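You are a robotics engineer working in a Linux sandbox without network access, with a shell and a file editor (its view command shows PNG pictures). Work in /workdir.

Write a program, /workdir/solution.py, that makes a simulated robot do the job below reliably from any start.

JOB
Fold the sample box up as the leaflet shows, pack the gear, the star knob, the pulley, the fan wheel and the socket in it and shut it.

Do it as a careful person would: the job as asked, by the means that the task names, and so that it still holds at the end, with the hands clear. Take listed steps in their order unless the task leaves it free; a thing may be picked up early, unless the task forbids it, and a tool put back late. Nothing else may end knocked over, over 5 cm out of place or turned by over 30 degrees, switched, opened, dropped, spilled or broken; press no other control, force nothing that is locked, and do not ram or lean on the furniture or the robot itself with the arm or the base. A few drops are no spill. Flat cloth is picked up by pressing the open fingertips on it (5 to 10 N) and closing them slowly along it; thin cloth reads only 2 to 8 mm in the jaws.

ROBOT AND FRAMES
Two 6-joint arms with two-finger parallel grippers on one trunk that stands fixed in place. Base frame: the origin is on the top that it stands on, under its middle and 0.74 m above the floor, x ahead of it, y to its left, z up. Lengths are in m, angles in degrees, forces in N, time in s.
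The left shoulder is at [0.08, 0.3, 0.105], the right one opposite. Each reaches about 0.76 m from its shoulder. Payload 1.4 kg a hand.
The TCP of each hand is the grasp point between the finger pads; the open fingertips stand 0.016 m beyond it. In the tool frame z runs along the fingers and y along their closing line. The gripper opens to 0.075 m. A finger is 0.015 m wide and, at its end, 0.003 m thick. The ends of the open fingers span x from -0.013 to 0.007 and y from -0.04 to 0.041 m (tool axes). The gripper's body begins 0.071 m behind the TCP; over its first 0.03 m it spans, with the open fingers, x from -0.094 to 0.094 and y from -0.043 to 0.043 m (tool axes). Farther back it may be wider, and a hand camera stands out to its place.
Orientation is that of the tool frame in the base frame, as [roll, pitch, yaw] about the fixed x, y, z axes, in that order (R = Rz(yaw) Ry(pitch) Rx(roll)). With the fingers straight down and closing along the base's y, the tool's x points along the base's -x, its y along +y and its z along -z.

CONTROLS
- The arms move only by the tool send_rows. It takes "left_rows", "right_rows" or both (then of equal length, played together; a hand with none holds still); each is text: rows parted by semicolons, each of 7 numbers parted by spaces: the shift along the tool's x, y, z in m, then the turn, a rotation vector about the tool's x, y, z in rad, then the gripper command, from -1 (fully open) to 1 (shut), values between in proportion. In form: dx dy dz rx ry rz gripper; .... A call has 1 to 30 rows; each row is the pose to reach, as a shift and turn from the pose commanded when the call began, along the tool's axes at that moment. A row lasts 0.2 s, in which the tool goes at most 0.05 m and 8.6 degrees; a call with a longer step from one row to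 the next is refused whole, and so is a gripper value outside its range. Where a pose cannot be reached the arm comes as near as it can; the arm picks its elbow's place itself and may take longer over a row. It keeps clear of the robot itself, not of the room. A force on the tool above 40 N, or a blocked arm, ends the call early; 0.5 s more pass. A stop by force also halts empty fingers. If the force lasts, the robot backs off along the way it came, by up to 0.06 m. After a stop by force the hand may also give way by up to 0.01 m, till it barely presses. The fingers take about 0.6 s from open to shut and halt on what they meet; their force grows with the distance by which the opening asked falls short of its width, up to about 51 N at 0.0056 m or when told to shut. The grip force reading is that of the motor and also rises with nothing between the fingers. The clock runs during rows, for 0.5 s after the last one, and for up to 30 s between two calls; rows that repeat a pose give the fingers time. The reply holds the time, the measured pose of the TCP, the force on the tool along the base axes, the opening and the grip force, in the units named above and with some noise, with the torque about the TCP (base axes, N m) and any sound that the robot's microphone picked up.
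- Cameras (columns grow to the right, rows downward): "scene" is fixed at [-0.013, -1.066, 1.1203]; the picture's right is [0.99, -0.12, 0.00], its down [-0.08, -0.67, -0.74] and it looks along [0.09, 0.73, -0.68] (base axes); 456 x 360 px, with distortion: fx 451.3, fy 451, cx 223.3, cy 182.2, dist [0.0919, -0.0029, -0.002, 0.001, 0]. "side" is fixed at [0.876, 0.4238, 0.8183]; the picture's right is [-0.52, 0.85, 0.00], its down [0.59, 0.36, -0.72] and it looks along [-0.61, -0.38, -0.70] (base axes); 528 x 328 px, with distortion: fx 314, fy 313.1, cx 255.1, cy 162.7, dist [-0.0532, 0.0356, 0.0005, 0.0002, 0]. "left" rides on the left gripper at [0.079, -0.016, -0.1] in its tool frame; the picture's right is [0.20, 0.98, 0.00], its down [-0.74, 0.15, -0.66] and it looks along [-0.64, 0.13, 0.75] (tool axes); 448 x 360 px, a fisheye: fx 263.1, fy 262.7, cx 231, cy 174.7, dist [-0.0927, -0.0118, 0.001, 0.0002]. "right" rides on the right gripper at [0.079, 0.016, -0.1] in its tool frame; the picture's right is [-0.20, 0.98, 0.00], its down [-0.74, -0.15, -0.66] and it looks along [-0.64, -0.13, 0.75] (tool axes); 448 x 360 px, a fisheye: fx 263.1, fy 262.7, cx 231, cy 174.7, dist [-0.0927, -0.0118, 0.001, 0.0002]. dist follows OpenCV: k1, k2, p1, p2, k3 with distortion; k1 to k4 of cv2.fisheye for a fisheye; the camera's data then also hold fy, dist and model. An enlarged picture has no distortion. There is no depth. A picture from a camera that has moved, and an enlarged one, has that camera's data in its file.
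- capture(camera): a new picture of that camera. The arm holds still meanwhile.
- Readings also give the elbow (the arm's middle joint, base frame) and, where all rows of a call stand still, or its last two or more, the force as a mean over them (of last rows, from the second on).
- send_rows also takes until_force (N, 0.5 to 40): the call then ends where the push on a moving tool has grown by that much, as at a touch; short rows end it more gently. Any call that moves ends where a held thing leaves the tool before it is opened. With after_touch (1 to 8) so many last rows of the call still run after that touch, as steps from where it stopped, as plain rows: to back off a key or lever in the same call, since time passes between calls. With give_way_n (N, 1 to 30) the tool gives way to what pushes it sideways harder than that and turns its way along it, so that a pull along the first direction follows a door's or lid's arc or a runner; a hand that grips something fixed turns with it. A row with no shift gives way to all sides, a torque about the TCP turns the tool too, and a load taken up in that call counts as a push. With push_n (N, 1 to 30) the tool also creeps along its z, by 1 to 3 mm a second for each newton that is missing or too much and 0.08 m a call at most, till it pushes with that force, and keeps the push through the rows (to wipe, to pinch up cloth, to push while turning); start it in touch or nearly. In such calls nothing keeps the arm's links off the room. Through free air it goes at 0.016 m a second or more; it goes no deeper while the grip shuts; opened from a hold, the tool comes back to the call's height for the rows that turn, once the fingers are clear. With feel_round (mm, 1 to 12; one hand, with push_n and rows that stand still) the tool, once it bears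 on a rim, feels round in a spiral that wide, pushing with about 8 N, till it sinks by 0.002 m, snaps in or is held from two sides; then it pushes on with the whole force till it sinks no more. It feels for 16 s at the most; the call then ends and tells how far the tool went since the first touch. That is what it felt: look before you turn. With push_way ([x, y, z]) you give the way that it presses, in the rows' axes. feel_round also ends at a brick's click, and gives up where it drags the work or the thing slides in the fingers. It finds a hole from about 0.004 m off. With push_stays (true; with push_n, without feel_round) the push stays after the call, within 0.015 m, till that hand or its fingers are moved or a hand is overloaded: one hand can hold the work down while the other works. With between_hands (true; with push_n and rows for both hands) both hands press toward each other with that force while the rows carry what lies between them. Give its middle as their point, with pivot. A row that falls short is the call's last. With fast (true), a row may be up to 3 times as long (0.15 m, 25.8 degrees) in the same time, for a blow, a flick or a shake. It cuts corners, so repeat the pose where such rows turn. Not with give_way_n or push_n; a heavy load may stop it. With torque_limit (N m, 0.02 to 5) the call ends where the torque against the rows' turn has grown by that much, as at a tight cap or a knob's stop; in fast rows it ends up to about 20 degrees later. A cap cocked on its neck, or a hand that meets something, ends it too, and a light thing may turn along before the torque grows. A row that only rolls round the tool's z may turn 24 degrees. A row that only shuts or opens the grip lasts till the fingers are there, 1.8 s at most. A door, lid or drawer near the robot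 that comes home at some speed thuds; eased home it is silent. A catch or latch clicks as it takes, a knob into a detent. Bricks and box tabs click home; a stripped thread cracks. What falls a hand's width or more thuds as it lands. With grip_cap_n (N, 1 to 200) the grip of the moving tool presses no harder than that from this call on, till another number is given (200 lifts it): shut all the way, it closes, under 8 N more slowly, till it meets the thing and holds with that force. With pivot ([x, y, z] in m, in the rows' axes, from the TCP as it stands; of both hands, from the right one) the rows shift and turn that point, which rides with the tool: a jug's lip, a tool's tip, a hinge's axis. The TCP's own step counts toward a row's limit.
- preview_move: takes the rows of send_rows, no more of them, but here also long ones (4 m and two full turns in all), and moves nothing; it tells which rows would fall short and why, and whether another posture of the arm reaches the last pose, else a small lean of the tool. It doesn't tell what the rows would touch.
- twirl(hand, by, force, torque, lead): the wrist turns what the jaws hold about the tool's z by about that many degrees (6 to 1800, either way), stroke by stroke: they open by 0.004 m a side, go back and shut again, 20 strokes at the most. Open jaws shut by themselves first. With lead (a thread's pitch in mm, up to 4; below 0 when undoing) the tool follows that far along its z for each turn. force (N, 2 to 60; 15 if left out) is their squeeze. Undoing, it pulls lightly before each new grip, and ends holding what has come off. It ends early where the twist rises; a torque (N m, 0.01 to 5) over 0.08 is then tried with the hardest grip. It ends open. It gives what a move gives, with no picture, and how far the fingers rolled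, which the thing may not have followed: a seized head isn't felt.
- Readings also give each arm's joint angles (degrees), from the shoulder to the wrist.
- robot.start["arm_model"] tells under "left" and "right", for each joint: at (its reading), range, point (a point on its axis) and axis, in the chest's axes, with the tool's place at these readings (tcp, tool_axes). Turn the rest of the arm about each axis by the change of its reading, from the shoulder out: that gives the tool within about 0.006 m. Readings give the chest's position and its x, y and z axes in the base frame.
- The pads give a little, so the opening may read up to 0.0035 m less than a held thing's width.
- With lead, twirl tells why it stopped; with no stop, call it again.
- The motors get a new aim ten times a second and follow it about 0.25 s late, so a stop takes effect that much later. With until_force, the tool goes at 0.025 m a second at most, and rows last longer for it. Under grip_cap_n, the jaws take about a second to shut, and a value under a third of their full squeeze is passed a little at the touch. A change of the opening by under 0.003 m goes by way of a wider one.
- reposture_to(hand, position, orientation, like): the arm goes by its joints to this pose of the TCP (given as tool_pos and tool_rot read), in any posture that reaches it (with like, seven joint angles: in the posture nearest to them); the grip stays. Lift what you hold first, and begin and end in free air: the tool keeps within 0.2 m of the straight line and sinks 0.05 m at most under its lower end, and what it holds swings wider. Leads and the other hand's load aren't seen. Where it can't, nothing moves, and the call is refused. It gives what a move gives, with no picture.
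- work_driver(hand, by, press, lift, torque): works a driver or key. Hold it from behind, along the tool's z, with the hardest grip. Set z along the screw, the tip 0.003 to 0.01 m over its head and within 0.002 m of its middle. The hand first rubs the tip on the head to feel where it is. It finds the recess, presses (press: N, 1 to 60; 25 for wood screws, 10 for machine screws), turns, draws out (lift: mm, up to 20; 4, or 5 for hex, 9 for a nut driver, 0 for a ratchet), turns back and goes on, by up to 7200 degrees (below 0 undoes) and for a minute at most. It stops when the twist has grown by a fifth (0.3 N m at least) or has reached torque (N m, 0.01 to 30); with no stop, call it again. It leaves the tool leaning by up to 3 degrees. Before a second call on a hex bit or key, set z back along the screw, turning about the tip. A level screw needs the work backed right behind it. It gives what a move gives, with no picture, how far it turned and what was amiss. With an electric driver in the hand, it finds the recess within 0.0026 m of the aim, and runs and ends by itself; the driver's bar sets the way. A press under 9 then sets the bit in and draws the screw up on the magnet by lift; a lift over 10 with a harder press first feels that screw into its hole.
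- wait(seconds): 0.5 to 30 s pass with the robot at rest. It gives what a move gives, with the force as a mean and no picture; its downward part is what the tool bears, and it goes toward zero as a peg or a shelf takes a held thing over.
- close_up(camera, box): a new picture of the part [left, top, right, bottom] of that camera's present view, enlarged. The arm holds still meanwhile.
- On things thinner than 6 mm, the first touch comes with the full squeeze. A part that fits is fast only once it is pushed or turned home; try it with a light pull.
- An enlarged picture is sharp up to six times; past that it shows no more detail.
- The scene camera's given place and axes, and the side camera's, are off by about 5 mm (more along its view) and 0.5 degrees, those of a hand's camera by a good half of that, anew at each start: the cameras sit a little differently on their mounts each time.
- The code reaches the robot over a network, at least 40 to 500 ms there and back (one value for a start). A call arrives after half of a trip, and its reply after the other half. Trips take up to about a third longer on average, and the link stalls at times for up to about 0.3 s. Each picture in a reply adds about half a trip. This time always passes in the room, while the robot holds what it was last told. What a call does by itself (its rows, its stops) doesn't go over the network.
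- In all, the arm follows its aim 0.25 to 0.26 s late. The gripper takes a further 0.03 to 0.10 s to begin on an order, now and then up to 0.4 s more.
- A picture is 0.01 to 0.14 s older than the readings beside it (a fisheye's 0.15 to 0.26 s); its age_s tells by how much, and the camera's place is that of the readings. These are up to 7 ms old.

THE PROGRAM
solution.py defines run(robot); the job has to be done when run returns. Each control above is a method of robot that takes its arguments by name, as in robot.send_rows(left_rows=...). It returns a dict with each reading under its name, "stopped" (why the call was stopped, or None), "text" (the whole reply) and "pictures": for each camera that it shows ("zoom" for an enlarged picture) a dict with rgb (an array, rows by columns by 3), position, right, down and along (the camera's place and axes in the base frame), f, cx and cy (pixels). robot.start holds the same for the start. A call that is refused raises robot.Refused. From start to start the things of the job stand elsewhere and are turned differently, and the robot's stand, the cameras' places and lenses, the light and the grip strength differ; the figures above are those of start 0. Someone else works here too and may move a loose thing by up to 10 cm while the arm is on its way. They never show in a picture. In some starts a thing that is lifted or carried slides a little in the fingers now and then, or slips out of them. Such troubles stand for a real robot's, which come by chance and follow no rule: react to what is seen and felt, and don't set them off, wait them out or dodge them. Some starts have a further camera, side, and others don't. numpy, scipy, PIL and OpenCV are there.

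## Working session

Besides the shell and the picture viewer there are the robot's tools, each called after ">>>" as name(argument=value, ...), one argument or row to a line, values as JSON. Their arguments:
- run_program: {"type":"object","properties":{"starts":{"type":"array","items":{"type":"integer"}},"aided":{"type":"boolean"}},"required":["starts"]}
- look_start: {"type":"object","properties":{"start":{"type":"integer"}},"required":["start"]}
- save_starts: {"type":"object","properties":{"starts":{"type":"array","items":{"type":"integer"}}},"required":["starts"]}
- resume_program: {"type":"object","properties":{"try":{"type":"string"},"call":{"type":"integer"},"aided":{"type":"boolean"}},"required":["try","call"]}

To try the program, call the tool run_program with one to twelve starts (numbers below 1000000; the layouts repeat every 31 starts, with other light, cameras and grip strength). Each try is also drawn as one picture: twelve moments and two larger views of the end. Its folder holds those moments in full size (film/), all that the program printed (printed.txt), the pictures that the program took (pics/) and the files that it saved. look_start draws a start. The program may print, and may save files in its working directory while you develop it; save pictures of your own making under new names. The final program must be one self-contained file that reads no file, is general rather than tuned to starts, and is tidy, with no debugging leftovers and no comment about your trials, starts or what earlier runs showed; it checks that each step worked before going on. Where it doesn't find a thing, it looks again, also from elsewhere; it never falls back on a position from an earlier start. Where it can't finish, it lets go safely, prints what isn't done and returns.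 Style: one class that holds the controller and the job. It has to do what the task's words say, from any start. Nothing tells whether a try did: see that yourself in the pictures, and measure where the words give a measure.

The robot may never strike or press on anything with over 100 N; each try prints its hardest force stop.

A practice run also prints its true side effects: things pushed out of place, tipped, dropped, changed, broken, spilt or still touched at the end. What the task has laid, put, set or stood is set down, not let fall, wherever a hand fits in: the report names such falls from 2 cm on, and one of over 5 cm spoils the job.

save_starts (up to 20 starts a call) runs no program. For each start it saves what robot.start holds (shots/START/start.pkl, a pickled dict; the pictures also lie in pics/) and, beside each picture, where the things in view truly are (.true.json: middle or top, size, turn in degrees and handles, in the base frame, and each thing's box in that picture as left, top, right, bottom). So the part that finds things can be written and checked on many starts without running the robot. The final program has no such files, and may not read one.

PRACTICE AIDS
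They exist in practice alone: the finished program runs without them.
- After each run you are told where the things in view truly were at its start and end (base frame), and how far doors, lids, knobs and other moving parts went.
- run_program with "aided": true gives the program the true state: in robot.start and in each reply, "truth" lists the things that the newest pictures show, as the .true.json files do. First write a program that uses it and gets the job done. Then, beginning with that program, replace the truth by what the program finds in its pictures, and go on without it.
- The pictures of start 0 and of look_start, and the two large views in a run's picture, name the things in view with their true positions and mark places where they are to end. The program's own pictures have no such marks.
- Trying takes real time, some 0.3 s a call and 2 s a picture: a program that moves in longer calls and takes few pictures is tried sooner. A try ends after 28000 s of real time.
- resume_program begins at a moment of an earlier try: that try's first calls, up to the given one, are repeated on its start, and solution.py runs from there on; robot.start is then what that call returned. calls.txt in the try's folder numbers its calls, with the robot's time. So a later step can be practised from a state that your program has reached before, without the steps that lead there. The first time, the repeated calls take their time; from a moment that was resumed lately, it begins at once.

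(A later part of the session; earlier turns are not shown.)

```bash
cd /workdir; cat src/c_ctl.py
```

```text
# ---------------------------------------------------------------- the controller and the job

Way = namedtuple('Way', 'pose width force', defaults=(0.0, np.zeros(3)))
Option = namedtuple('Option', 'cost hand ways choice')
Rated = namedtuple('Rated', 'merit option bulk')
Plan = namedtuple('Plan', 'merit work hold result mishaps', defaults=((),))
Task = namedtuple('Task', 'what step done')

HOVER = 70.0
CARRY_GRIP = 22
PARKING = {'left': 15, 'right': -55}
WORK_MIDDLE = np.array([300.0, -10, 0])
DETOURS = np.random.default_rng(0).normal(0, 0.35, (240, 6))


def moved(way, d):
    return way._replace(pose=shifted(way.pose, d))


def astride(rear_tip, lean, width, force, side, slant, along):
    """A way with the jaws closing in the box's long section, given by the fingertip nearer to the lid."""
    fingers, slant = leaning(90, lean), slant * np.interp(abs(lean), [0, 40], [0.5, 1])
    middle = rear_tip - leaning(90, lean + 90) * width / 2 - fingers * 6 * abs(sin(slant)) + X * along
    return Way(tool(middle, fingers * cos(slant) + X * sin(slant), side * X), width, force)


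class BoxPacker:
    def __init__(self, robot):
        self.robot = robot
        self.reading = robot.start
        self.arms = dict(NOMINAL)
        self.first_postures = {hand: self.joints(hand) for hand in HANDS}
        self.commanded = {hand: self.read_pose(hand) for hand in HANDS}
        self.aim = {hand: Way(self.read_pose(hand), self.width(hand)) for hand in HANDS}
        self.holder = None
        self.box = np.eye(4)
        self.folds = dict(FLAT)
        self.outward, self.edge = X, np.inf
        self.board = None
        self.parts = {}
        self.load = None
        self.clicks = 0
        self.locked = set()
        self.whim = 0.0
        self.dice = np.random.default_rng(0)
        self.lenses = robot.start['pictures']
        self.greys = {camera: grey_of(picture['rgb']) for camera, picture in self.lenses.items()}
        self.fixed = [camera for camera in self.lenses if camera not in HANDS]
        self.mounts = {camera: camera_pose(picture) for camera, picture in self.lenses.items()}
        self.mounts.update({hand: inv(self.read_pose(hand)) @ self.mounts[hand] for hand in HANDS})

    # ------------------------------------------------------------ readings

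    def read_pose(self, hand):
        roll, pitch, yaw = np.radians(self.reading[f'{hand}_tool_rot'])
        R = spin(2, yaw) @ spin(1, pitch) @ spin(0, roll)
        return pose(R, np.multiply(self.reading[f'{hand}_tool_pos'], 1000)) @ inv(TIP_TO_TCP)

    def joints(self, hand):
        return inverse(NOMINAL[hand], self.read_pose(hand))

    def bulk(self, hand):
        return bulk(self.arms[hand], self.joints(hand))

    def tip(self, hand):
        """Where the fingertips truly are, in the box frame."""
        return inv(self.box) @ forward(self.arms[hand], self.joints(hand))

    def width(self, hand):
        return self.reading[f'{hand}_width'] * 1000

    def call(self, control, **arguments):
        try:
            reply = getattr(self.robot, control)(**arguments)
        except self.robot.Refused as refusal:
            raise Trouble(f'{control} was refused: {refusal}') from None
        if 'left_tool_pos' in reply:
            self.reading = reply
        self.clicks += str(reply.get('heard')).count('click')
        return reply

    # ------------------------------------------------------------ moving

    def send(self, hand, rows, **options):
        """Plays rows of (joint angles, width). A stop leaves both hands commanded to where they stand."""
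        while rows:
            start = inverse(NOMINAL[hand], self.commanded[hand])
            length, angle = apart(self.commanded[hand] @ TIP_TO_TCP, forward(NOMINAL[hand], rows[0][0]) @ TIP_TO_TCP)
            if length > 48 or angle > 8.3:
                rows = [(q, rows[0][1]) for q in np.linspace(start, rows[0][0], int(max(length / 20, angle / 4)) + 2)[1:-1]] + rows
            origin, text = inv(self.commanded[hand] @ TIP_TO_TCP), []
            for q, width in rows[:30]:
                goal = forward(NOMINAL[hand], q)
                step = origin @ goal @ TIP_TO_TCP
                numbers = [*step[:3, 3] / 1000, *to_rotvec(step[:3, :3]), np.clip(1 - 2 * width / OPEN, -1, 1)]
                text.append(' '.join(f'{n:.6f}' for n in numbers))
            reply = self.call('send_rows', **{f'{hand}_rows': ';'.join(text)}, **options)
            stop, short = reply['stopped'] or '', any(key.startswith(f'{hand} hand out of reach') for key in reply)
            self.commanded[hand] = self.read_pose(hand) if stop or short else goal
            if stop:
                self.commanded[OTHER[hand]] = self.read_pose(OTHER[hand])
                if self.aim[OTHER[hand]].force.any():
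                    self.follow(OTHER[hand], [self.aimed(OTHER[hand])])
            if 'left the tool' in stop and not self.load and not short:
                rows = rows[int((re.findall(r'row (\d+)', stop) or [30])[0]) - 1:]
            elif stop or short:
                self.aim[hand] = Way(forward(self.arms[hand], self.joints(hand)), width)
                if 'until_force' in options:
                    return
                raise Trouble(f'the {hand} arm was stopped: {stop or "out of reach"}')
            else:
                rows = rows[30:]

    def follow(self, hand, ways, speed=20, turn=6.5, dwell=1, **options):
        """Takes the fingertips straight from way to way (box frame), aiming past by what the joints give."""
        rows, last = [], self.aim[hand]
        for way in ways:
            way = Way(self.box @ way.pose, way.width, self.box[:3, :3] @ way.force)
            length, angle = apart(last.pose @ TIP_TO_TCP, way.pose @ TIP_TO_TCP)
            count = int(max(length / speed, angle / turn, np.linalg.norm(way.force - last.force) / 3)) + 1
            for t in np.arange(1, count + 1) / count:
                q = inverse(self.arms[hand], blend(last.pose, way.pose, t))
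                q = q + give(self.arms[hand], q, last.force + t * (way.force - last.force))
                if joint_room(q) < -0.02:
                    raise Trouble(f'the {hand} arm cannot reach')
                rows.append((q, last.width + t * (way.width - last.width)))
            last = way
        self.aim[hand] = last
        self.send(hand, rows + rows[-1:] * dwell, **options)

    def aimed(self, hand):
        """The way that a hand was last sent to, in the box frame."""
        aim = self.aim[hand]
        return Way(inv(self.box) @ aim.pose, aim.width, aim.force @ self.box[:3, :3])

    def trim(self, hand, most=4.0):
        """Pushes harder or less hard, by a few newtons at most, till the fingertips are where they were sent."""
        way = self.aimed(hand)
        push, q = unit(way.force), self.joints(hand)
        gives = (inv(self.box) @ forward(self.arms[hand], q + give(self.arms[hand], q, self.box[:3, :3] @ push)) - self.tip(hand))[:3, 3] @ push
        extra = 0.0
        for _ in range(3):
            lag = (way.pose - self.tip(hand))[:3, 3] @ push
            if abs(lag) < 1.2 or abs(extra) >= most:
                break
            extra = np.clip(extra + lag / gives, -most, most)
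            self.follow(hand, [way._replace(force=way.force + extra * push)])
        return 1 + extra / np.linalg.norm(way.force)

    def grip(self, hand, width, force=200, dwell=3):
        self.aim[hand] = self.aim[hand]._replace(width=width)
        self.follow(hand, [self.aimed(hand)], dwell=dwell, grip_cap_n=force)

    def obstacles(self, without=(), folds=None, move=np.eye(4)):
        """Points on the card that stands off the table, on the parts and on the robot's post, in the base frame."""
        poses = panel_poses({**self.folds, **(folds or {})})
        points = np.vstack([apply(self.box @ move @ poses[name], DOTS[name]) for name in PANELS if name not in without])
        tops = [part.place + 18 * heading(a) + PART_HEIGHT * Z for name, part in self.parts.items()
                if name not in without and name != self.load for a in range(0, 360, 45)]
        return np.vstack([points[points[:, 2] > 6], *tops, POST])

    def comfort(self, hand, q, width, points):
        """For each posture in q (n, 6): 1 if it has room all round, below 0 if it is impossible."""
        balls = ball_centres(self.arms[hand], q)
        low = balls[..., 2] - RADII
        hands, width = forward(self.arms[hand], q), np.broadcast_to(width, len(q))
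        post = np.c_[np.hypot(balls[..., 0], balls[..., 1]) - RADII - np.where(low < 120, 55, 30),
                     np.hypot(hands[:, 0, 3], hands[:, 1, 3]) - width / 2 - 65]
        table = np.maximum(low, balls @ self.outward - RADII - self.edge)[:, BALLS[:, 0] > 0]
        score = np.min([(joint_room(q) - 0.03) / 0.15, post.min(1) / 25, table.min(1) / 15,
                        (own_gap(balls) - 28) / 25], 0)
        open_ones = np.flatnonzero(score > 0)
        for some in np.array_split(open_ones, len(open_ones) // 100 + 1) if len(open_ones) else ():
            fingers = hand_gap(hands[some], width[some], points) - CARD / 2
            arm = (cdist(balls[some].reshape(-1, 3), points).min(1).reshape(len(some), -1) - RADII).min(1)
            score[some] = np.min([score[some], fingers / 8, arm / 15], 0)
        return np.minimum(score, 1)

    def leg(self, hand, start, goal, width):
        """Joint angles along a free way between two postures, straight or over one more posture, or None."""
        points, others = self.obstacles(), self.bulk(OTHER[hand])
        detours = sorted(product((0, -20, 20), (0, -12, -25, -40), (0, -15, -30, 15), (0, -25), (0,), (0,)), key=np.linalg.norm)
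        vias = [(start + goal) / 2 + np.radians(detour) for detour in detours]
        vias += [start + t * (goal - start) + detour for t, detour in zip(np.arange(len(DETOURS)) % 9 / 8, DETOURS)]
        best, best_score = None, 0
        for via in vias:
            q = np.vstack([np.linspace(start, via, 9), np.linspace(via, goal, 9)[1:]])
            score = self.comfort(hand, q, width, points)
            tips = forward(self.arms[hand], q)[:, :3, 3]
            if self.load:
                score = np.minimum(score, (cdist(tips + 12 * Z, points).min(1) - 24) / 12)
            score = np.min([score, (bulk_gap(bulk(self.arms[hand], q), others) - 6) / 25, (tips[:, 2] - 12 - width / 5) / 30], 0)
            ends = np.clip(np.interp(range(17), [0, 4, 12, 16], [score[0], 1, 1, score[-1]]), 0.01, 1)
            score = ((score + 0.01 - np.minimum(score[[0, -1]].min(), 0)) / ends).min()
            if score > best_score:
                best, best_score = (start, via, goal), score
            if score > 0.7:
                break
        return best

    def route(self, hand, goal, width):
        """Like leg, from where the arm is and if need be by way of its parking place."""
        start, hub = inverse(self.arms[hand], np.array([self.aim[hand].pose, shifted(self.parking(hand), 50 * Z)]))
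        width = max(width, self.width(hand))
        if direct := self.leg(hand, start, goal, width):
            return direct
        first, second = self.leg(hand, start, hub, width), self.leg(hand, hub, goal, width)
        return first and second and first + second[1:]

    def travel(self, hand, goal, width):
        """Swings the arm by its joints to a fingertip pose (base frame), clear of everything known."""
        distance, angle = apart(self.commanded[hand], self.read_pose(hand))
        if distance > 9 or angle > 2.5:
            self.note(f'RESYNC {distance} {angle}')
            self.commanded[hand] = self.read_pose(hand)
            self.aim[hand] = self.aim[hand]._replace(pose=self.box @ self.tip(hand))
        stops = self.route(hand, inverse(self.arms[hand], goal), width)
        if stops is None:
            raise Trouble(f'no free way for the {hand} arm')
        rows = []
        for a, b in zip(stops, stops[1:]):
            path = forward(self.arms[hand], np.linspace(a, b, 13)) @ TIP_TO_TCP
            steps = np.array([apart(A, B) for A, B in zip(path, path[1:])])
            rows += [(q, width) for q in np.linspace(a, b, int(12 * (steps / (44, 7.8)).max()) + 2)[1:]]
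        self.aim[hand] = Way(goal, width)
        self.send(hand, rows + rows[-1:], grip_cap_n=CARRY_GRIP if self.load else 200)

    def parking(self, hand):
        return tool(FOOT[hand] + 280 * heading(PARKING[hand]) + 140 * Z, leaning(PARKING[hand], 20), -heading(PARKING[hand]))

    def park(self, hand):
        if hand == self.holder:
            self.let_go()
        if apart(self.aim[hand].pose, self.parking(hand))[0] > 5:
            self.travel(hand, self.parking(hand), 0)

    # ------------------------------------------------------------ choosing hands and postures

    def rate(self, options, scenes):
        """The possible options, best first. scenes gives the obstacles for each way; the last one serves for the rest."""
        rated = []
        for hand in HANDS:
            own = [option for option in options if option.hand == hand]
            if not own:
                continue
            q = inverse(self.arms[hand], self.box @ np.array([[way.pose for way in option.ways] for option in own]))
            score = np.where(joint_room(q).min(1) > 0, 1.0, -1.0)
            for k in range(q.shape[1]):
                left = np.flatnonzero(score > 0)
                widths = [own[i].ways[k].width for i in left]
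                score[left] = np.minimum(score[left], self.comfort(hand, q[left, k], widths, scenes[min(k, len(scenes) - 1)]))
            merit = score - [option.cost for option in own] + self.whim * self.dice.uniform(-1, 1, len(own))
            rated += [Rated(merit[i], own[i], bulk(self.arms[hand], q[i])) for i in np.flatnonzero(score > 0)]
        return sorted(rated, key=lambda r: -r.merit)

    def paired(self, work, partners, result):
        """The plan with the best pair of a rated way to work and a rated posture of the other arm."""
        best, best_merit = None, -np.inf
        for worker in work[:60]:
            free = [p for p in partners if p.option.hand != worker.option.hand][:150]
            if not free or worker.merit + free[0].merit <= best_merit:
                continue
            gaps = bulk_gap(np.array([p.bulk for p in free]), worker.bulk).min(1)
            for partner, gap in zip(free, gaps):
                merit = worker.merit + partner.merit - max(0, 35 - gap) / 20
                if gap > 10 and merit > best_merit:
                    best, best_merit = Plan(min(worker.merit, partner.merit + 0.2), worker.option, partner.option, result), merit
        if best is None:
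            raise Trouble('no posture was found for the arms')
        return best

    def clear_away(self, hand, option):
        """Parks a hand if it is near where the other one is going to be."""
        arm = self.arms[option.hand]
        postures = inverse(arm, self.box @ np.array([way.pose for way in option.ways]))
        if bulk_gap(bulk(arm, postures), self.bulk(hand)).min() < 45:
            self.park(hand)

    def approach(self, hand, way):
        """Travels to a way (box frame); the other arm makes room unless it holds the box."""
        goal = self.box @ way.pose
        if self.holder != OTHER[hand] and self.route(hand, inverse(self.arms[hand], goal), way.width) is None:
            self.park(OTHER[hand])
        self.travel(hand, goal, way.width)

    def alone(self, options, scenes, result):
        """The plan with the best of the options for one hand, while the other one is parked."""
        parked = [Rated(1, Option(0, hand, [], None), bulk(arm, inverse(arm, self.parking(hand)[None]))) for hand, arm in self.arms.items()]
        return self.paired(self.rate(options, scenes), parked, result)._replace(hold=None)

    def with_holder(self, options, scenes, result, spots, stages, leans=(15, 30), towards=(180, 135, 225, 90, 270)):
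        """Like alone, but the other hand presses on one of the spots, clear of the folds in stages."""
        holds = []
        for (rank, spot), hand in product(enumerate(spots), HANDS):
            home = bearing(apply(inv(self.box), FOOT[hand])[:2] - spot)
            slants = [(0, 0)] + list(product(towards, leans))
            for (toward, lean), roll in product(slants, (0, 50, -50, 95, -95)):
                down = tool((*spot, CARD), leaning(home + toward, lean), heading(home + roll))
                ways = [Way(shifted(down, HOVER * Z)), Way(down, 0, -18 * Z)]
                holds.append(Option(rank / 30 + lean / 150 + abs(roll) / 2000, hand, ways, (toward, lean, roll)))
        if self.holder and np.hypot(*(self.tip(self.holder)[:2, 3] - spots).T).min() < 25:
            holds.append(Option(-0.3, self.holder, [self.aimed(self.holder)] * 2, 'stay'))
        points = np.vstack([self.obstacles(folds=folds) for folds in [{}] + stages])
        return self.paired(self.rate(options, scenes), self.rate(holds, [self.obstacles(), points]), result)

    def take_up(self, plan):
        """Sets the holding hand down and brings the working hand to its first way, checking that the box has stayed."""
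        work, hold, planned = plan.work, plan.hold, self.box

        def arrive(option):
            self.approach(option.hand, option.ways[0])
            self.look()
            if np.abs(apply(inv(planned) @ self.box, PANELS['floor'].outline) - PANELS['floor'].outline).max() > 14:
                raise Trouble('the box has been moved')

        if hold is None:
            self.let_go()
            self.clear_away(OTHER[work.hand], work)
        elif hold.choice != 'stay':
            self.let_go()
            self.clear_away(work.hand, hold)
            arrive(hold)
            down = hold.ways[1]
            self.holder = hold.hand
            self.follow(hold.hand, [Way(shifted(down.pose, height * Z)) for height in (6, 5, 0)] + [down])
        arrive(work)

    def let_go(self):
        """Lifts the hand that holds the box down."""
        if self.holder:
            hand, self.holder = self.holder, None
            down = self.aimed(hand).pose
            self.follow(hand, [Way(down), Way(shifted(down, HOVER * Z))], dwell=0)

    def lift_out(self, hand):
        """Takes a hand out of the work, from wherever it is."""
        if hand == self.holder:
            self.let_go()
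        here, width = self.tip(hand), min(OPEN, self.width(hand) + 10) * (self.width(hand) > 1)
        if here[2, 3] > 60 and hand_gap((self.box @ here)[None], width, self.obstacles())[0] > 10:
            return
        for back in (35, 15, 0):
            out = here @ pose(p=-back * Z)
            up = shifted(out, max(10, HOVER - out[2, 3]) * Z)
            if joint_room(inverse(self.arms[hand], self.box @ np.array([out, up]))).min() > 0:
                self.aim[hand] = self.aim[hand]._replace(width=width)
                self.follow(hand, [Way(T, width) for T in (here, here, out, up)], speed=12)
                return

    def with_both(self, action):
        """Does something with each hand, the holding one last. One that is hindered tries again after the other."""
        waiting = sorted(HANDS, key=lambda hand: hand == self.holder)
        for _ in range(4):
            if waiting:
                hand = waiting.pop(0)
                try:
                    action(hand)
                except Trouble:
                    waiting.append(hand)

    def back_off(self):
        self.with_both(self.lift_out)
        self.load = None
```

```bash
cd /workdir; cat src/b_see.py
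```

```text
# ---------------------------------------------------------------- seeing

View = namedtuple('View', 'picture pose colour card shade range')
Part = namedtuple('Part', 'place yaw')
Edges = namedtuple('Edges', 'points across owner outer')

NAMES = list(PANELS)
PLAN_CORNER = np.array([-140, -180])


def blank_plan():
    """The flat blank, a pixel a millimetre, with each panel's number."""
    plan = np.full((490, 280), 255, np.uint8)
    for number, p in enumerate(PANELS.values()):
        cv2.fillPoly(plan, [np.int32(np.round(p.outline[:, :2] - PLAN_CORNER))], number)
    return plan


def blank_rims():
    """Points along the panels' edges in the flat blank: rows of place, outward direction and panel number."""
    rows = []
    for number, p in enumerate(PANELS.values()):
        for a, b in zip(p.outline, np.roll(p.outline, -1, 0)):
            count = int(np.linalg.norm(b - a) / 6)
            rows += [(*(a + (b - a) * (k + 0.5) / count), *cross(unit(b - a), Z), number) for k in range(count)]
    return np.array(rows)


PLAN, RIMS = blank_plan(), blank_rims()
SWINGS = np.array([[other in family(name) and not (name == 'floor' and other in family('back wall')) for name in NAMES]
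                   for other in NAMES])


def camera_pose(picture):
    axes = np.array([picture[axis] for axis in ('right', 'down', 'along')], float).T
    return pose(from_rotvec(to_rotvec(axes)), np.multiply(picture['position'], 1000))


def grey_of(rgb):
    """The logarithmic colour cast of a picture that is mostly grey."""
    logs = np.log(cv2.GaussianBlur(np.float32(rgb), (0, 0), 1) + 4).reshape(-1, 3)
    cast = logs - logs.mean(1, keepdims=True)
    return np.median(cast[(logs[:, 1] > np.median(logs[:, 1])) & (np.abs(cast[:, 0] - cast[:, 2]) < 0.4)], 0)


def ramp(values, low, high):
    return np.clip((values - low) / (high - low), 0, 1)


def make_view(picture, camera, grey, robot_balls):
    """A picture with its colours, its card-coloured parts and, for each pixel, how far one can see past the robot."""
    colour = np.log(cv2.GaussianBlur(np.float32(picture['rgb']), (0, 0), 0.8) + 4) - np.float32(grey)
    warmth, redness = colour[..., 0] - colour[..., 2], colour[..., 0] - colour[..., 1]
    card = ramp(warmth, 0.13, 0.40) * ramp(redness - 0.6 * warmth, 0.12, 0.02) * ramp(redness, -0.05, 0.03)
    view = View(picture, camera, colour, card, colour[..., :2].mean(-1), np.zeros_like(card))
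    view.range[4:-4, 4:-4] = np.inf
    rows, columns = np.indices(card.shape)
    view.range[np.hypot(columns - picture['cx'], rows - picture['cy']) > 0.9 * picture['f']] = 0
    distance = np.linalg.norm(robot_balls[:, :3] - camera[:3, 3], axis=1)
    for (u, v), far, radius in zip(pixels(view, robot_balls[:, :3]), distance, robot_balls[:, 3]):
        size = 1.08 * picture['f'] * radius / far
        if far > radius + 30:
            part = np.s_[max(0, int(v - size)):max(0, int(v + size) + 1), max(0, int(u - size)):max(0, int(u + size) + 1)]
            covered = np.hypot(columns[part] - u, rows[part] - v) < size
            view.range[part][covered] = np.minimum(view.range[part][covered], far - radius / 2)
    return view


def pixels(view, points):
    """Where points of the base frame show in a view."""
    lens = view.picture
    x, y, z = np.moveaxis(apply(inv(view.pose), points), -1, 0)
    k = lens.get('dist', np.zeros(5))
    if lens.get('model') == 'fisheye':
        radius = np.hypot(x, y) + 1e-9
        angle = np.arctan2(radius, z)
        scale = angle * np.polyval([*k[::-1], 1], np.minimum(angle, 1.1) ** 2) / radius
        x, y = x * scale, y * scale
    else:
        x, y = x / np.maximum(z, 1), y / np.maximum(z, 1)
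        square = np.minimum(x * x + y * y, 1.2)
        scale = np.polyval([k[4], k[1], k[0], 1], square) + 2 * (k[2] * y + k[3] * x)
        x, y = x * scale + k[3] * square, y * scale + k[2] * square
    return np.stack([lens['cx'] + lens['f'] * x, lens['cy'] + lens.get('fy', lens['f']) * y], -1)


def lookup(image, uv):
    """The image's values at pixel positions; NaN outside it."""
    return map_coordinates(image, [uv[..., 1], uv[..., 0]], order=1, cval=np.nan)


def in_sight(view, points):
    """Which points lie in the picture and are not hidden by the robot."""
    uv = pixels(view, points)
    return np.linalg.norm(points - view.pose[:3, 3], axis=-1) < map_coordinates(view.range, [uv[..., 1], uv[..., 0]], order=0)


def ground_grid(middle, radius, spacing, height=0.0):
    """A square of points on a level plane; the first index runs along x."""
    span = np.arange(-radius, radius, spacing)
    return np.stack(np.meshgrid(middle[0] + span, middle[1] + span, [height], indexing='ij'), -1)[:, :, 0]


def seen(view, image, points):
    """An image's values at points of the base frame; NaN where they are out of sight."""
    return np.where(in_sight(view, points), lookup(image, pixels(view, points)), np.nan)


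def card_depth(poses, eye, points):
    """How far behind each point its line of sight first meets the card; infinite if it doesn't."""
    eyes = np.einsum('kji,kj->ki', poses[:, :3, :3], eye - poses[:, :3, 3])[:, None]
    rays = unit(points - eye) @ poses[:, :3, :3]
    length = (CARD / 2 - eyes[..., 2]) / (rays[..., 2] + 1e-9)
    spots = eyes[..., :2] + length[..., None] * rays[..., :2] - PLAN_CORNER
    column, row = np.moveaxis(np.clip(spots + 0.5, 0, np.array(PLAN.shape[::-1]) - 1).astype(int), -1, 0)
    hit = (PLAN[row, column] == np.arange(len(poses))[:, None]) & (length > 0)
    return np.where(hit, length, np.inf).min(0) - np.linalg.norm(points - eye, axis=1)


def placed(box, folds):
    """All panels' poses in the base frame."""
    return box @ np.array(list(panel_poses(folds).values()))


def visible_edges(view, poses, names=NAMES):
    """The card's edges that a view should show: outer ones against the background, the others against card behind."""
    rims = RIMS[np.isin(RIMS[:, 6], [NAMES.index(name) for name in names])]
    owner, eye = rims[:, 6].astype(int), view.pose[:3, 3]
    R = poses[owner, :3, :3]
    points, outward = (R @ rims[:, :3, None])[..., 0] + poses[owner, :3, 3], (R @ rims[:, 3:6, None])[..., 0]
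    across = np.cross(unit(points - eye), np.cross(R[..., 2], outward))
    endwise = np.linalg.norm(across, axis=1) < 0.3
    across = unit(across) * np.where((across * outward).sum(1) < 0, -1, 1)[:, None]
    points = points + across * CARD / 2 * np.abs((across * R[..., 2]).sum(1, keepdims=True))
    behind = card_depth(poses, eye, points + 4 * across)
    keep = ~endwise & (behind > 9) & (card_depth(poses, eye, points - 2 * across) > -7) & in_sight(view, points)
    return Edges(points[keep], across[keep], owner[keep], np.isinf(behind[keep]))


def find_edges(view, edges, reach):
    """How far from where it is expected each edge shows, within reach, and how clearly (0 to 1)."""
    uv = pixels(view, edges.points)
    step = pixels(view, edges.points + edges.across) - uv
    spacing = max(0.5, 0.5 / np.median(np.linalg.norm(step, axis=1))) if len(uv) else 1
    offsets = np.arange(-int(reach / spacing) - 5, int(reach / spacing) + 6) * spacing
    line = uv[:, None] + offsets[:, None] * step[:, None]
    card, shade = lookup(view.card, line), lookup(view.shade, line)
    inner = np.abs(shade[:, :-6] - shade[:, 6:]) / 0.5 * np.minimum(card[:, :-6], card[:, 6:])
    contrast = np.nan_to_num(np.where(edges.outer[:, None], card[:, :-6] - card[:, 6:], inner))
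    contrast = (contrast[:, :-2] + 2 * contrast[:, 1:-1] + contrast[:, 2:]) / 4
    offsets = offsets[4:-4]
    peak = 1 + (np.minimum(contrast, 0.8 + contrast / 5) * (1 - 0.3 * np.abs(offsets) / offsets[-1]))[:, 1:-1].argmax(1)
    before, at, after = (contrast[np.arange(len(peak)), peak + k] for k in (-1, 0, 1))
    between = np.clip((after - before) / 2 / np.maximum(2 * at - before - after, 1e-3), -1, 1)
    return offsets[peak] + between * spacing, ramp(at, 0.15, 0.55)


def robust_step(jacobian, misses, weights, prior, pull, scale):
    """A least-squares step that heeds outliers little, and its information matrix."""
    step = np.zeros(len(prior))
    for _ in range(4):
        trust = weights / (1 + ((misses - jacobian @ step) / scale) ** 2) ** 2
        information = jacobian.T @ (jacobian * trust[:, None])
        step = np.linalg.solve(information + np.diag(prior ** -2.0), jacobian.T @ (trust * misses) + pull / prior ** 2)
    return step, information


def blank_edges(view, blank):
    return visible_edges(view, placed(blank, FLAT))


def finger_edges(view, hand):
    """The outline of the open fingers, as the hand's own camera sees it."""
    points, across = [], []
    for side, (k, count) in product((1, -1), ((0, 8), (1, 3), (3, 8))):
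        a, b = apply(hand, (FINGER_OUTLINE[k:k + 2] + OPEN / 2 * Y) * (1, side, 1))
        points.append(np.linspace(a, b, count + 2)[1:-1])
        across.append(side * unit(np.cross(b - a, points[-1] - view.pose[:3, 3])))
    return Edges(np.vstack(points), np.vstack(across), None, np.ones(len(np.vstack(points)), bool))


def fit_outline(view, edges_of, thing, reaches):
    """The pose in space at which a thing's outline fits a view, how sure that is, and how many of its points fit."""
    for reach in reaches:
        edges = edges_of(view, thing)
        misses, clear = find_edges(view, edges, reach)
        points, across = apply(inv(thing), edges.points), edges.across @ thing[:3, :3]
        step, information = robust_step(np.c_[across, np.cross(points, across)], misses, clear * edges.outer,
                                        np.repeat([30, 0.15], 3) / reach, np.zeros(6), max(0.8, reach / 3))
        thing = thing @ nudge(step)
    return thing, information, (clear * edges.outer * (np.abs(misses) < 1.5)).sum()


def fit_box(views, box, folds, slack, reaches=(9, 6, 4, 3)):
    """The box's pose and folds that fit the views, each fold within about its slack, and the share of outline that fits."""
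    folds, moved_by = dict(folds), np.zeros(3 + len(NAMES))
    prior = np.array([15, 15, 6] + [slack[name] for name in NAMES])
    for reach in reaches:
        poses = placed(box, folds)
        found = [(edges := visible_edges(view, poses)) + find_edges(view, edges, reach) for view in views]
        points, across, owner, outer, misses, clear = (np.concatenate(column) for column in zip(*found))
        hinges = np.array([apply(T, p.hinge) for T, p in zip(poses, PANELS.values())])
        axes = np.array([T[:3, :3] @ cross(p.out, Z) for T, p in zip(poses, PANELS.values())])
        swings = (np.cross(points[:, None] - hinges, across[:, None]) * axes).sum(-1) * SWINGS[owner]
        turns = np.radians(np.c_[np.cross(points - box[:3, 3], across)[:, 2], swings])
        step, _ = robust_step(np.c_[across[:, :2], turns], misses, clear * np.where(outer, 0.5, 0.15), prior, -moved_by,
                              max(1.2, reach / 2.5))
        moved_by += step
        box = flat_pose(*(box[:2, 3] + step[:2]), bearing(box[:, 0]) + step[2])
        folds = {name: angle + change for (name, angle), change in zip(folds.items(), step[3:])}
        folds['back wall'] += step[3]
    return box, folds, (clear * (np.abs(misses) < 2.2))[outer].sum() / (outer.sum() + 10)


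def evidence(views, box, folds, names):
    """How well the views bear out these panels' places: above 0 speaks for them."""
    poses, total = placed(box, folds), 0
    dots = np.vstack([apply(poses[NAMES.index(name)], DOTS[name][::2]) for name in names])
    for view in views:
        edges = visible_edges(view, poses, names)
        total += ((find_edges(view, edges, 1.5)[1] - 0.35) * np.where(edges.outer, 1, 0.6)).sum()
        total -= np.nansum(1 - seen(view, view.card, dots)) / 2
    return total


def likely_poses(views, folds, middle, radius, yaws):
    """Poses around a middle at which the box would cover the most card in the views, best first."""
    poses = panel_poses(folds)
    dots = np.vstack([apply(poses[name], DOTS[name][::6]) for name in PANELS])
    grid, count, scores = ground_grid(middle, radius + 400, 4), int(radius / 2), 0
    for view in views:
        ground = np.nan_to_num(seen(view, view.card, grid) - 0.5)
        eye, sums = view.pose[:3, 3], []
        for yaw in yaws:
            points = apply(flat_pose(*middle[:2], yaw), dots)
            shadows = eye + (points - eye) * eye[2] / (eye[2] - points[:, 2:])
            cells = np.clip((shadows[:, :2] - middle[:2] + 402) / 4, 0, len(grid) - count).astype(int)
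            sums.append(sum(ground[i:i + count, j:j + count] for i, j in cells))
        scores = scores + np.array(sums)
    peaks = np.argwhere(scores == maximum_filter(scores, (3, 7, 7)))
    return [flat_pose(middle[0] - radius + 4 * i, middle[1] - radius + 4 * j, yaws[k])
            for k, i, j in sorted(peaks, key=lambda peak: -scores[tuple(peak)])[:4]]


def find_blank(views):
    """The pose of the flat blank, from the view that shows it best."""
    fits = [fit_box([view], guess, FLAT, dict.fromkeys(PANELS, 0.1), (22, 16, 11, 7, 5, 3))
            for view, first in product(views, (0, 180))
            for guess in likely_poses([view], FLAT, (270, 0), 280, np.arange(first, first + 180, 4))[:3]]
    return max(fits, key=lambda fit: fit[2])[0]


def find_table_edge(views, box):
    """The outward direction of the table's edge in front of the box, and its distance from the robot."""
    bearings, distances = bearing(-box[:, 1]) + np.arange(-50, 51), np.arange(80, 400, 2.0)
    grid = ground_grid(box[:3, 3], 450, 2)
    shades = [np.where(np.abs(seen(view, view.colour[..., 0] - view.colour[..., 2], grid)) < 0.22,
                       seen(view, view.shade, grid), np.nan) for view in views]
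    scores = np.zeros((len(bearings), len(distances)))
    for row, angle in zip(scores, bearings):
        lines = distances[:, None, None] * heading(angle) + np.arange(-350, 350, 5)[:, None] * heading(angle + 90)
        i, j = np.moveaxis(np.clip(lines[..., :2] / 2 + 225.5, 0, 449).astype(int), -1, 0)
        for shade in shades:
            cut = shade[i, j]
            row[2:-2] += np.clip(np.nan_to_num(cut[:-4] - cut[4:]), -0.1, 0.25).sum(1)
    i, j = np.unravel_index(gaussian_filter(scores, (0.5, 1)).argmax(), scores.shape)
    return heading(bearings[i]), distances[j] + heading(bearings[i]) @ box[:3, 3]


def find_board(views):
    """The corners of the green board."""
    grid = ground_grid((330, 100), 600, 3, BOARD_HEIGHT)
    greens = [seen(view, np.float32(view.colour[..., 1] - view.colour[..., ::2].max(-1) > 0.06)
                   * (view.colour[..., 1] - view.colour[..., 0] > 0.22), grid) for view in views]
    green = cv2.morphologyEx(np.uint8(mean_of(greens) > 0.5), cv2.MORPH_OPEN, np.ones((3, 3)))
    count, labels, stats, _ = cv2.connectedComponentsWithStats(cv2.dilate(green, np.ones((9, 9))))
    if count < 2 or stats[1:, 4].max() < 1500:
        raise Trouble('the board with the parts was not found')
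    points = grid[(labels == 1 + stats[1:, 4].argmax()) & (green > 0)]
    return cv2.boxPoints(cv2.minAreaRect(np.float32(points[:, :2])))


def mean_of(images):
    """The mean of the images where they have values; 0 where none has."""
    return np.nansum(images, 0) / np.maximum(1, np.isfinite(images).sum(0))


def likeness(view, name):
    """An image that is higher by about 1 on a part than around it."""
    red, green, blue = np.moveaxis(view.colour, -1, 0)
    tint = np.ptp(view.colour, axis=-1)
    if name == 'gear':
        return 1.4 * view.shade - tint
    if name == 'star knob':
        return -0.7 * view.shade - 1.5 * tint
    if name == 'pulley':
        return ramp(red - green, 0.33, 0.45) * ramp(green - blue, 0.2, 0.3)
    if name == 'socket':
        return ramp(red - green, 0.4, 0.75) * ramp(green - blue, 0.35, 0.2)
    return ramp(blue - green, 0.15, 0.35)


def find_part(views, name, middle, radius, spacing):
    """The likeliest place of a part near a middle (at its height), the bearing of its length, and how clearly it shows."""
    grid = ground_grid(middle, radius + 40, spacing, middle[2] + PART_HEIGHT * (0.7 if name == 'star knob' else 0.9))
    images, scores = [seen(view, likeness(view, name), grid) for view in views], []

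    def patch_mean(image, size):
        disc = cv2.getStructuringElement(cv2.MORPH_ELLIPSE, (2 * round(size / spacing) + 1,) * 2).astype(np.float32)
        total, count = (cv2.filter2D(np.float32(part), -1, disc, borderType=cv2.BORDER_CONSTANT)
                        for part in (np.nan_to_num(image), np.isfinite(image)))
        return np.where(count > 0.8 * disc.sum(), total / np.maximum(count, 1), np.nan)

    for image in images:
        ring = [np.roll(patch_mean(image, 5), np.int32(np.round(30 / spacing * heading(a)[:2])), (0, 1)) for a in range(0, 360, 45)]
        ring = np.sort(np.nan_to_num(ring, nan=-np.inf), 0)
        scores.append(np.where(np.isfinite(ring[2]), patch_mean(image, 19) - ring[-2], np.nan))
    score = mean_of(scores) * (np.hypot(*np.moveaxis(grid - middle, -1, 0)[:2]) < radius)
    top = grid[np.unravel_index(score.argmax(), score.shape)]
    near = np.linalg.norm(grid - top, axis=-1) < 29
    image = mean_of(images)[near]
    weights = ramp(image, *np.percentile(image, (25, 75)) + (0, 1e-6)) > 0.5
    points = grid[near][weights | ~weights.any()][:, :2]
    return Part(np.r_[points.mean(0), middle[2]], bearing(np.linalg.eigh(np.cov(points.T))[1][:, 1])), score.max()
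```

```bash
cd /workdir; cat src/d_look.py; cat src/f_pack.py
```

```text
    # ------------------------------------------------------------ looking

    def camera(self, name):
        return self.eye(name, self.joints(name) if name in HANDS else None, self.arms, self.mounts)

    @staticmethod
    def eye(camera, q, arms, mounts):
        return mounts[camera] if q is None else forward(arms[camera], q) @ mounts[camera]

    def view_of(self, camera, picture):
        balls = [FIXED_BALLS]
        for hand in HANDS:
            arm = np.c_[self.bulk(hand)[0], RADII + 3]
            balls.append(arm if hand != camera else arm[(BALLS[:, 0] < 3) | (BALLS[:, 3] > -90)])
            for side in (1, -1):
                finger = (FINGER_BALLS[:, :3] + self.width(hand) / 2 * Y) * (1, side, 1)
                balls.append(np.c_[apply(forward(self.arms[hand], self.joints(hand)), finger), FINGER_BALLS[:, 3]])
        return make_view(picture, self.camera(camera), self.greys[camera], np.vstack(balls))

    def shoot(self, camera, points=None):
        """A new view. That of a fixed camera is enlarged around the points, if there are any."""
        if camera in HANDS or points is None:
            return self.view_of(camera, self.call('capture', camera=camera)['pictures'][camera])
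        lens = self.lenses[camera]
        size = np.array(lens['rgb'].shape[1::-1])
        uv = pixels(View(lens, self.mounts[camera], *[None] * 4), points)
        half = size / 2 * np.clip(((np.ptp(uv, axis=0) + 14) / size).max(), 1 / 6, 1)
        middle = np.clip((uv.min(0) + uv.max(0)) / 2, half, size - half)
        frame = [int(round(n)) for n in (*middle - half, *middle + half)]
        return self.view_of(camera, self.call('close_up', camera=camera, box=frame)['pictures']['zoom'])

    def corners(self):
        return np.vstack([apply(T, p.outline) for T, p in zip(placed(self.box, self.folds), PANELS.values())])

    def box_views(self, zoom=True):
        """Views of the box from the fixed cameras and from the hands that face it. An arm that presses is bent."""
        corners = self.corners()
        facing = [hand for hand in HANDS if not self.aim[hand].force.any()
                  and (unit(apply(inv(self.camera(hand)), corners))[:, 2] > 0.75).mean() > 0.12]
        return [self.shoot(camera, corners if zoom else None) for camera in self.fixed + facing]

    def slack(self):
        """How far each fold may differ from what is believed."""
        slack = {name: 0.1 if abs(angle) < 3 or name in self.locked else 3 for name, angle in self.folds.items()}
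        if self.folds['floor'] > 3:
            slack['back wall'] = 0.1
        return slack

    def best_fit(self, views, guesses):
        fits = [fit_box(views, guess, self.folds, self.slack(), (16, 10, 6, 4, 3)) for guess in guesses]
        return max(fits, key=lambda fit: fit[2])

    def persist(self, search):
        """Tries a search a few times; it is told whether to look from other places as well."""
        for attempt in range(4):
            try:
                return search(attempt > 0)
            except Trouble as trouble:
                if attempt == 3:
                    raise
                print(f'Looking again: {trouble}.')
                self.whim += 0.15
                self.back_off()
                self.with_both(self.park)

    def survey(self):
        """Finds the flat blank and calibrates on it, then finds the table's edge, the board and the parts."""
        views = self.persist(self.find_box)
        self.outward, self.edge = find_table_edge(views, self.box)
        close = self.persist(lambda widely: self.locate_board(self.look_around() if widely else views))
        self.parts = {name: find_part(close, name, np.r_[self.board.mean(0), BOARD_HEIGHT], 150, 2)[0] for name in SPOTS}

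    def look_around(self):
        return [self.look_at(WORK_MIDDLE + y * Y, 400) for y in (-150, 100, 350)] + [self.shoot(camera) for camera in self.fixed]

    def find_box(self, widely):
        """Finds the flat blank and calibrates on it. Gives the views that served for that."""
        self.with_both(self.park)
        self.box = find_blank(self.look_around() if widely else [self.shoot(camera) for camera in self.fixed])
        shots = self.photograph_blank()
        self.calibrate(shots)
        return [view._replace(pose=self.eye(camera, q, self.arms, self.mounts)) for camera, q, view in shots]

    def locate_board(self, views):
        """Finds the board in the views and then in closer ones, which it gives."""
        corners = np.c_[find_board(views), np.full(4, BOARD_HEIGHT)]
        close = [self.look_at(corners.mean(0))] + [self.shoot(camera, corners) for camera in self.fixed]
        self.board = find_board(close)
        return close

    def viewpoint(self, hand, target, lean, slant, roll, distance):
        """The hand's pose that shows a point past the fingers."""
        out = unit((target - FOOT[hand]) * (1, 1, 0))
        R = tool((0, 0, 0), out * lean + cross(Z, out) * slant * SIGN[hand] - Z, -out)[:3, :3] @ spin(2, np.radians(roll * SIGN[hand]))
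        return pose(R, target - R @ (np.array([79, 0, -116]) + unit((-0.36, 0, 0.93)) * distance))

    def look_at(self, target, distance=320):
        """A view of a point of the base frame from the hand that gets there best."""
        options = [Option(abs(lean) / 3 + abs(roll) / 300 + nearer / 400 + np.linalg.norm(target - FOOT[hand]) / 1000, hand,
                          [Way(inv(self.box) @ self.viewpoint(hand, target, lean, 0, roll, distance - nearer), OPEN)], None)
                   for hand, lean, roll, nearer in product(HANDS, (-0.2, 0, 0.25, 0.5, 0.8), (0, 45, -45, 90, -90), (0, 60))]
        option = self.alone(options, [self.obstacles()], {}).work
        self.let_go()
        self.clear_away(OTHER[option.hand], option)
        self.approach(option.hand, option.ways[0])
        return self.shoot(option.hand)

    def photograph_blank(self):
        """Shots (camera, its arm's joint angles, view) of the flat blank from postures that differ widely."""
        shots = []
        for hand in HANDS:
            goals = [self.viewpoint(hand, apply(self.box, (0, y, 0)), *posture) for y, *posture in product(
                (-40, 40), (0, 0.3, 0.6, 0.9), (-0.6, -0.3, 0, 0.3, 0.6), range(-100, 101, 40), (230, 270, 320))]
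            q = inverse(self.arms[hand], np.array(goals))
            q = q[(self.comfort(hand, q, OPEN, self.obstacles()) > 0.5) & (np.array(goals)[:, 2, 3] > 55)]
            heights = forward(self.arms[hand], q)[:, 2, 3]
            chosen = [self.joints(hand)]
            for _ in range(8 if len(q) else 0):
                chosen.append(q[(cdist(q, chosen).min(1) - heights / 200).argmax()])
            for posture in sorted(chosen[1:], key=lambda q: q[5]):
                if self.route(hand, posture, OPEN):
                    self.travel(hand, forward(self.arms[hand], posture), OPEN)
                    shots.append((hand, self.joints(hand), self.shoot(hand)))
            self.park(hand)
        around = np.vstack([self.corners() + 40 * heading(a) for a in (0, 90, 180, 270)])
        return shots + [(camera, None, self.shoot(camera, points)) for camera in self.fixed for points in (around, None)]

    def sightings(self, shots):
        """Where the shots show the blank and the fingers: (camera, joint angles, thing, its pose in the camera, weights)."""
        def weights(information, *least):
            spread = inv(information + np.diag(np.repeat([1e-3, 10], 3))) + np.diag(np.repeat(least, 3) ** 2)
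            return np.linalg.cholesky(inv(spread)).T

        sightings = []
        for camera, q, view in shots:
            guesses = likely_poses([view], self.folds, self.box[:3, 3], 64, bearing(self.box[:, 0]) + np.arange(-9, 10, 3))
            fits = [fit_outline(view, blank_edges, guess, (16, 12, 9, 6, 4, 3, 3)) for guess in guesses[:2] + [self.box]]
            blank, information, count = max(fits, key=lambda fit: fit[2])
            if count > 35:
                sightings.append((camera, q, 'blank', inv(view.pose) @ blank, weights(information / 4, 0.6, 0.003 if camera in HANDS else 0.015)))
        for hand in HANDS:
            views = [view for camera, _, view in shots if camera == hand]
            if views:
                light = np.max([cv2.GaussianBlur(np.float32(view.picture['rgb']).mean(-1), (0, 0), 0.6) for view in views], 0)
                view = views[0]._replace(pose=self.mounts[hand], card=-light / np.median(light))
                fingers, information, count = fit_outline(view, finger_edges, np.eye(4), (7, 5, 3, 2, 2))
                if count > 28:
                    sightings.append((hand, np.zeros(6), 'fingers', inv(view.pose) @ fingers, weights(information * 2, 0.3, 0.002)))
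        return sightings

    def calibrate(self, shots):
        """Fits the arms, the cameras' mounts and the blank's pose to the shots.

        An arm's joints have offsets, and its foot is shifted and tilted; the errors about cancel at its first posture.
        """
        sightings, cameras = self.sightings(shots), list(self.mounts)
        doubt = np.concatenate([[0.005, 0.012, 0.01, 0.06, 0.04, 0.06, 15, 8, 8, 0.006, 0.005, 0.002] * 2, [20, 20, 3]]
                               + [np.array([5, 5, 9, 0.009, 0.009, 0.009]) * (0.4 if camera in HANDS else 1) for camera in cameras])

        def unpack(x):
            arms = {hand: Arm(SIGN[hand], NOMINAL[hand].foot @ nudge(v[6:] + FOOT_TILT), v[:6])
                    for hand, v in zip(HANDS, x[:24].reshape(2, 12))}
            mounts = {camera: self.mounts[camera] @ nudge(v) for camera, v in zip(cameras, x[27:].reshape(-1, 6))}
            return arms, self.box @ flat_pose(*x[24:27]), mounts

        def misses(scaled):
            arms, box, mounts = unpack(scaled * doubt)
            rows = [scaled] + [((forward(arms[hand], q) - forward(NOMINAL[hand], q)) @ TIP_TO_TCP)[:3, 3] / 2
                               for hand, q in self.first_postures.items()]
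            for camera, q, thing, sighted, weights in sightings:
                miss = inv(self.eye(camera, q, arms, mounts) @ sighted) @ box if thing == 'blank' else inv(mounts[camera] @ sighted)
                rows.append(weights @ np.r_[miss[:3, 3], to_rotvec(miss[:3, :3])])
            return np.concatenate(rows)

        fit = least_squares(misses, np.zeros(len(doubt)), loss='soft_l1', f_scale=3, max_nfev=12)
        fit = least_squares(misses, fit.x, loss='cauchy', f_scale=2.5, max_nfev=12)
        misfits = np.linalg.norm(fit.fun[len(doubt) + 6:].reshape(-1, 6), axis=1)
        agreeing = [sighting[0] for sighting, misfit in zip(sightings, misfits) if misfit < 7]
        self.note(f'calibration {len(shots)} {misfits} prior {np.linalg.norm(fit.x):.1f} {np.abs(fit.x).max():.1f}')
        fixed = [camera for camera in self.fixed if camera in agreeing]
        if not fixed or min(map(agreeing.count, HANDS)) < 4 or len(agreeing) < 0.7 * len(sightings) or np.abs(fit.x).max() > 7:
            raise Trouble('the pictures of the flat box do not agree')
        self.fixed, (self.arms, self.box, self.mounts) = fixed, unpack(fit.x * doubt)
        for hand in HANDS:
            self.aim[hand] = self.aim[hand]._replace(pose=forward(self.arms[hand], inverse(NOMINAL[hand], self.commanded[hand])))

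    def understand(self, views, outcomes):
        """Fits the box to the views and tells how well. Its folds are one of the outcomes, most likely the first."""
        unsure, expected = outcomes[0] if outcomes else {}, self.folds
        movers = [name for name, swings in zip(NAMES, SWINGS[:, np.isin(NAMES, list(unsure))]) if swings.any()]

        def likelihood(outcome):
            surprise = max(abs(outcome[name] - angle) for name, angle in unsure.items())
            return evidence(views, box, {**folds, **outcome}, movers) - min(6, surprise / 3)

        for _ in range(3):
            box, folds, _ = fit_box(views, self.box, self.folds, {**self.slack(), **dict.fromkeys(unsure, 0.1)})
            self.folds = {**expected, **max(outcomes, key=likelihood)} if unsure else expected
            before = self.box
            self.box, self.folds, share = fit_box(views, box, self.folds, self.slack(), (4, 3, 3))
            if apart(before, self.box)[0] < 5:
                break
        return share

    def look(self, outcomes=()):
        """Updates the box's pose and folds from new pictures. If it is not where it was, it is searched for."""
        box, folds = self.box, self.folds
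        if self.understand(self.box_views(), outcomes) > 0.5:
            return
        near, self.box, self.folds = self.box, box, folds
        views, yaws = self.box_views(zoom=False), bearing(box[:, 0]) + np.arange(-60, 61, 4)
        self.box = self.best_fit(views, likely_poses(views, folds, box[:3, 3], 140, yaws))[0]
        if self.understand(self.box_views(), outcomes) < (0.3 if apart(near, self.box)[0] < 4 else 0.5):
            self.box, self.folds = box, folds
            raise Trouble('the box is not seen as it should be')

    def review(self, outcomes=()):
        """Like look, but if the box is not made out, the arms make room and a hand looks at it too."""
        def search(widely):
            if widely:
                self.look_at(self.box[:3, 3], 380)
            self.look(outcomes)

        self.persist(search)

    # ------------------------------------------------------------ packing

    def support(self, point):
        """The height of what lies under a point."""
        if np.abs(apply(inv(self.box), point)[:2]).max() < 80:
            return CARD
        return BOARD_HEIGHT * (cv2.pointPolygonTest(self.board, tuple(map(float, point[:2])), True) > 0)

    def spot_part(self, name, views, middle, radius):
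        """Notes where a part is, if it shows within a radius."""
        part, clear = find_part(views, name, middle, radius, max(1.5, radius / 90))
        if clear > (0.15 if name == 'gear' else 0.3):
            middle = np.r_[part.place[:2], self.support(part.place)]
            self.parts[name] = find_part(views, name, middle, 20, 1.5)[0]
            return True
        return False

    def seek_part(self, name):
        """Looks for a part where it was last seen, then on the board and all over the table, from ever more places."""
        last, board = self.parts[name].place, np.r_[self.board.mean(0), BOARD_HEIGHT]
        for middle in (last, board, self.box[:3, 3], (board + self.box[:3, 3]) / 2):
            if self.spot_part(name, [self.look_at(middle)], middle, 160):
                return
        self.with_both(self.park)
        if not self.spot_part(name, [self.shoot(camera) for camera in self.fixed], np.array([250, 150, 0]), 400):
            raise Trouble(f'the {name} was not found')

    def packed(self, name):
        x, y, _ = apply(inv(self.box), self.parts[name].place)
        return abs(x) < 56 and -41 < y < 46

    def pack(self, name):
        """Takes a part from where it lies and sets it down at its spot in the box."""
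        def lying():
            part = self.parts[name]
            return apply(inv(self.box), part.place), part.yaw - bearing(self.box[:, 0])

        def over(point, turn, lean, height, width):
            return Way(tool(point + (2.5 + 6 * sin(lean) + height) * Z, leaning(turn + 180, lean), heading(turn)), width)

        (place, yaw), spot = lying(), np.array([*SPOTS[name], CARD])
        turns = yaw + np.arange(0, 360, 90 if name == 'socket' else 20)
        scene, leans = [self.obstacles([name])], (0, 12, 24, 36)
        picks = self.rate([Option(abs(lean - 12) / 80, hand, [over(place, turn, lean, h, 66) for h in (58, 0)], (turn, lean))
                           for hand, turn, lean in product(HANDS, turns, leans)], scene)
        puts = self.rate([Option(0, hand, [over(spot, turn, lean, h, 48) for h in (58, 0)], (turn, lean))
                          for hand, turn, lean in product(HANDS, range(0, 360, 15), leans)], scene)
        pairs = []
        for pick, put in product(picks, puts):
            swing, tilt = np.abs((np.subtract(pick.option.choice, put.option.choice) + 180) % 360 - 180)
            if pick.option.hand == put.option.hand and tilt < 15:
                pairs.append((min(pick.merit, put.merit + 0.4) + put.merit / 4 - swing / 900 - tilt / 30, pick.option, put.option))
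        if not pairs:
            raise Trouble('no posture was found for the arm')
        merit, pick, put = max(pairs, key=lambda pair: pair[0])
        yield Plan(merit, pick, None, {})
        hand, (turn, lean), planned = pick.hand, pick.choice, self.parts[name].place
        if not self.spot_part(name, [self.shoot(hand)], planned, 30) or np.linalg.norm(self.parts[name].place - planned) > 15:
            self.seek_part(name)
            raise Trouble(f'the {name} has been moved')
        place, now = lying()
        turn += ((now - yaw + 90) % 180 - 90) * (name == 'socket')
        self.follow(hand, [over(place, turn, lean, height, 66) for height in (35, 6, 0)], speed=12)
        self.grip(hand, 0, CARRY_GRIP, dwell=4)
        self.note('picked', hand)
        self.load = name
        self.follow(hand, [over(place, turn, lean, 58, 0)], dwell=0)
        self.check_load(hand)
        self.clear_away(OTHER[hand], put)
        self.approach(hand, put.ways[0]._replace(width=0))
        self.check_load(hand)
        self.follow(hand, [over(spot, *put.choice, height + 20 * abs(sin(lean - put.choice[1])), 0) for height in (8, 0.5)], speed=10)
        self.parts[name], self.load, width = Part(apply(self.box, spot), 0), None, self.width(hand) + 11
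        self.note('put', hand)
        self.grip(hand, width, CARRY_GRIP)
        self.follow(hand, [over(spot, *put.choice, height, width) for height in (20, 65)])
        if not self.spot_part(name, [self.shoot(hand)], self.parts[name].place, 30):
            self.seek_part(name)

    def check_load(self, hand):
        if self.width(hand) < 20:
            raise Trouble(f'the {self.load} is not in the hand')
```

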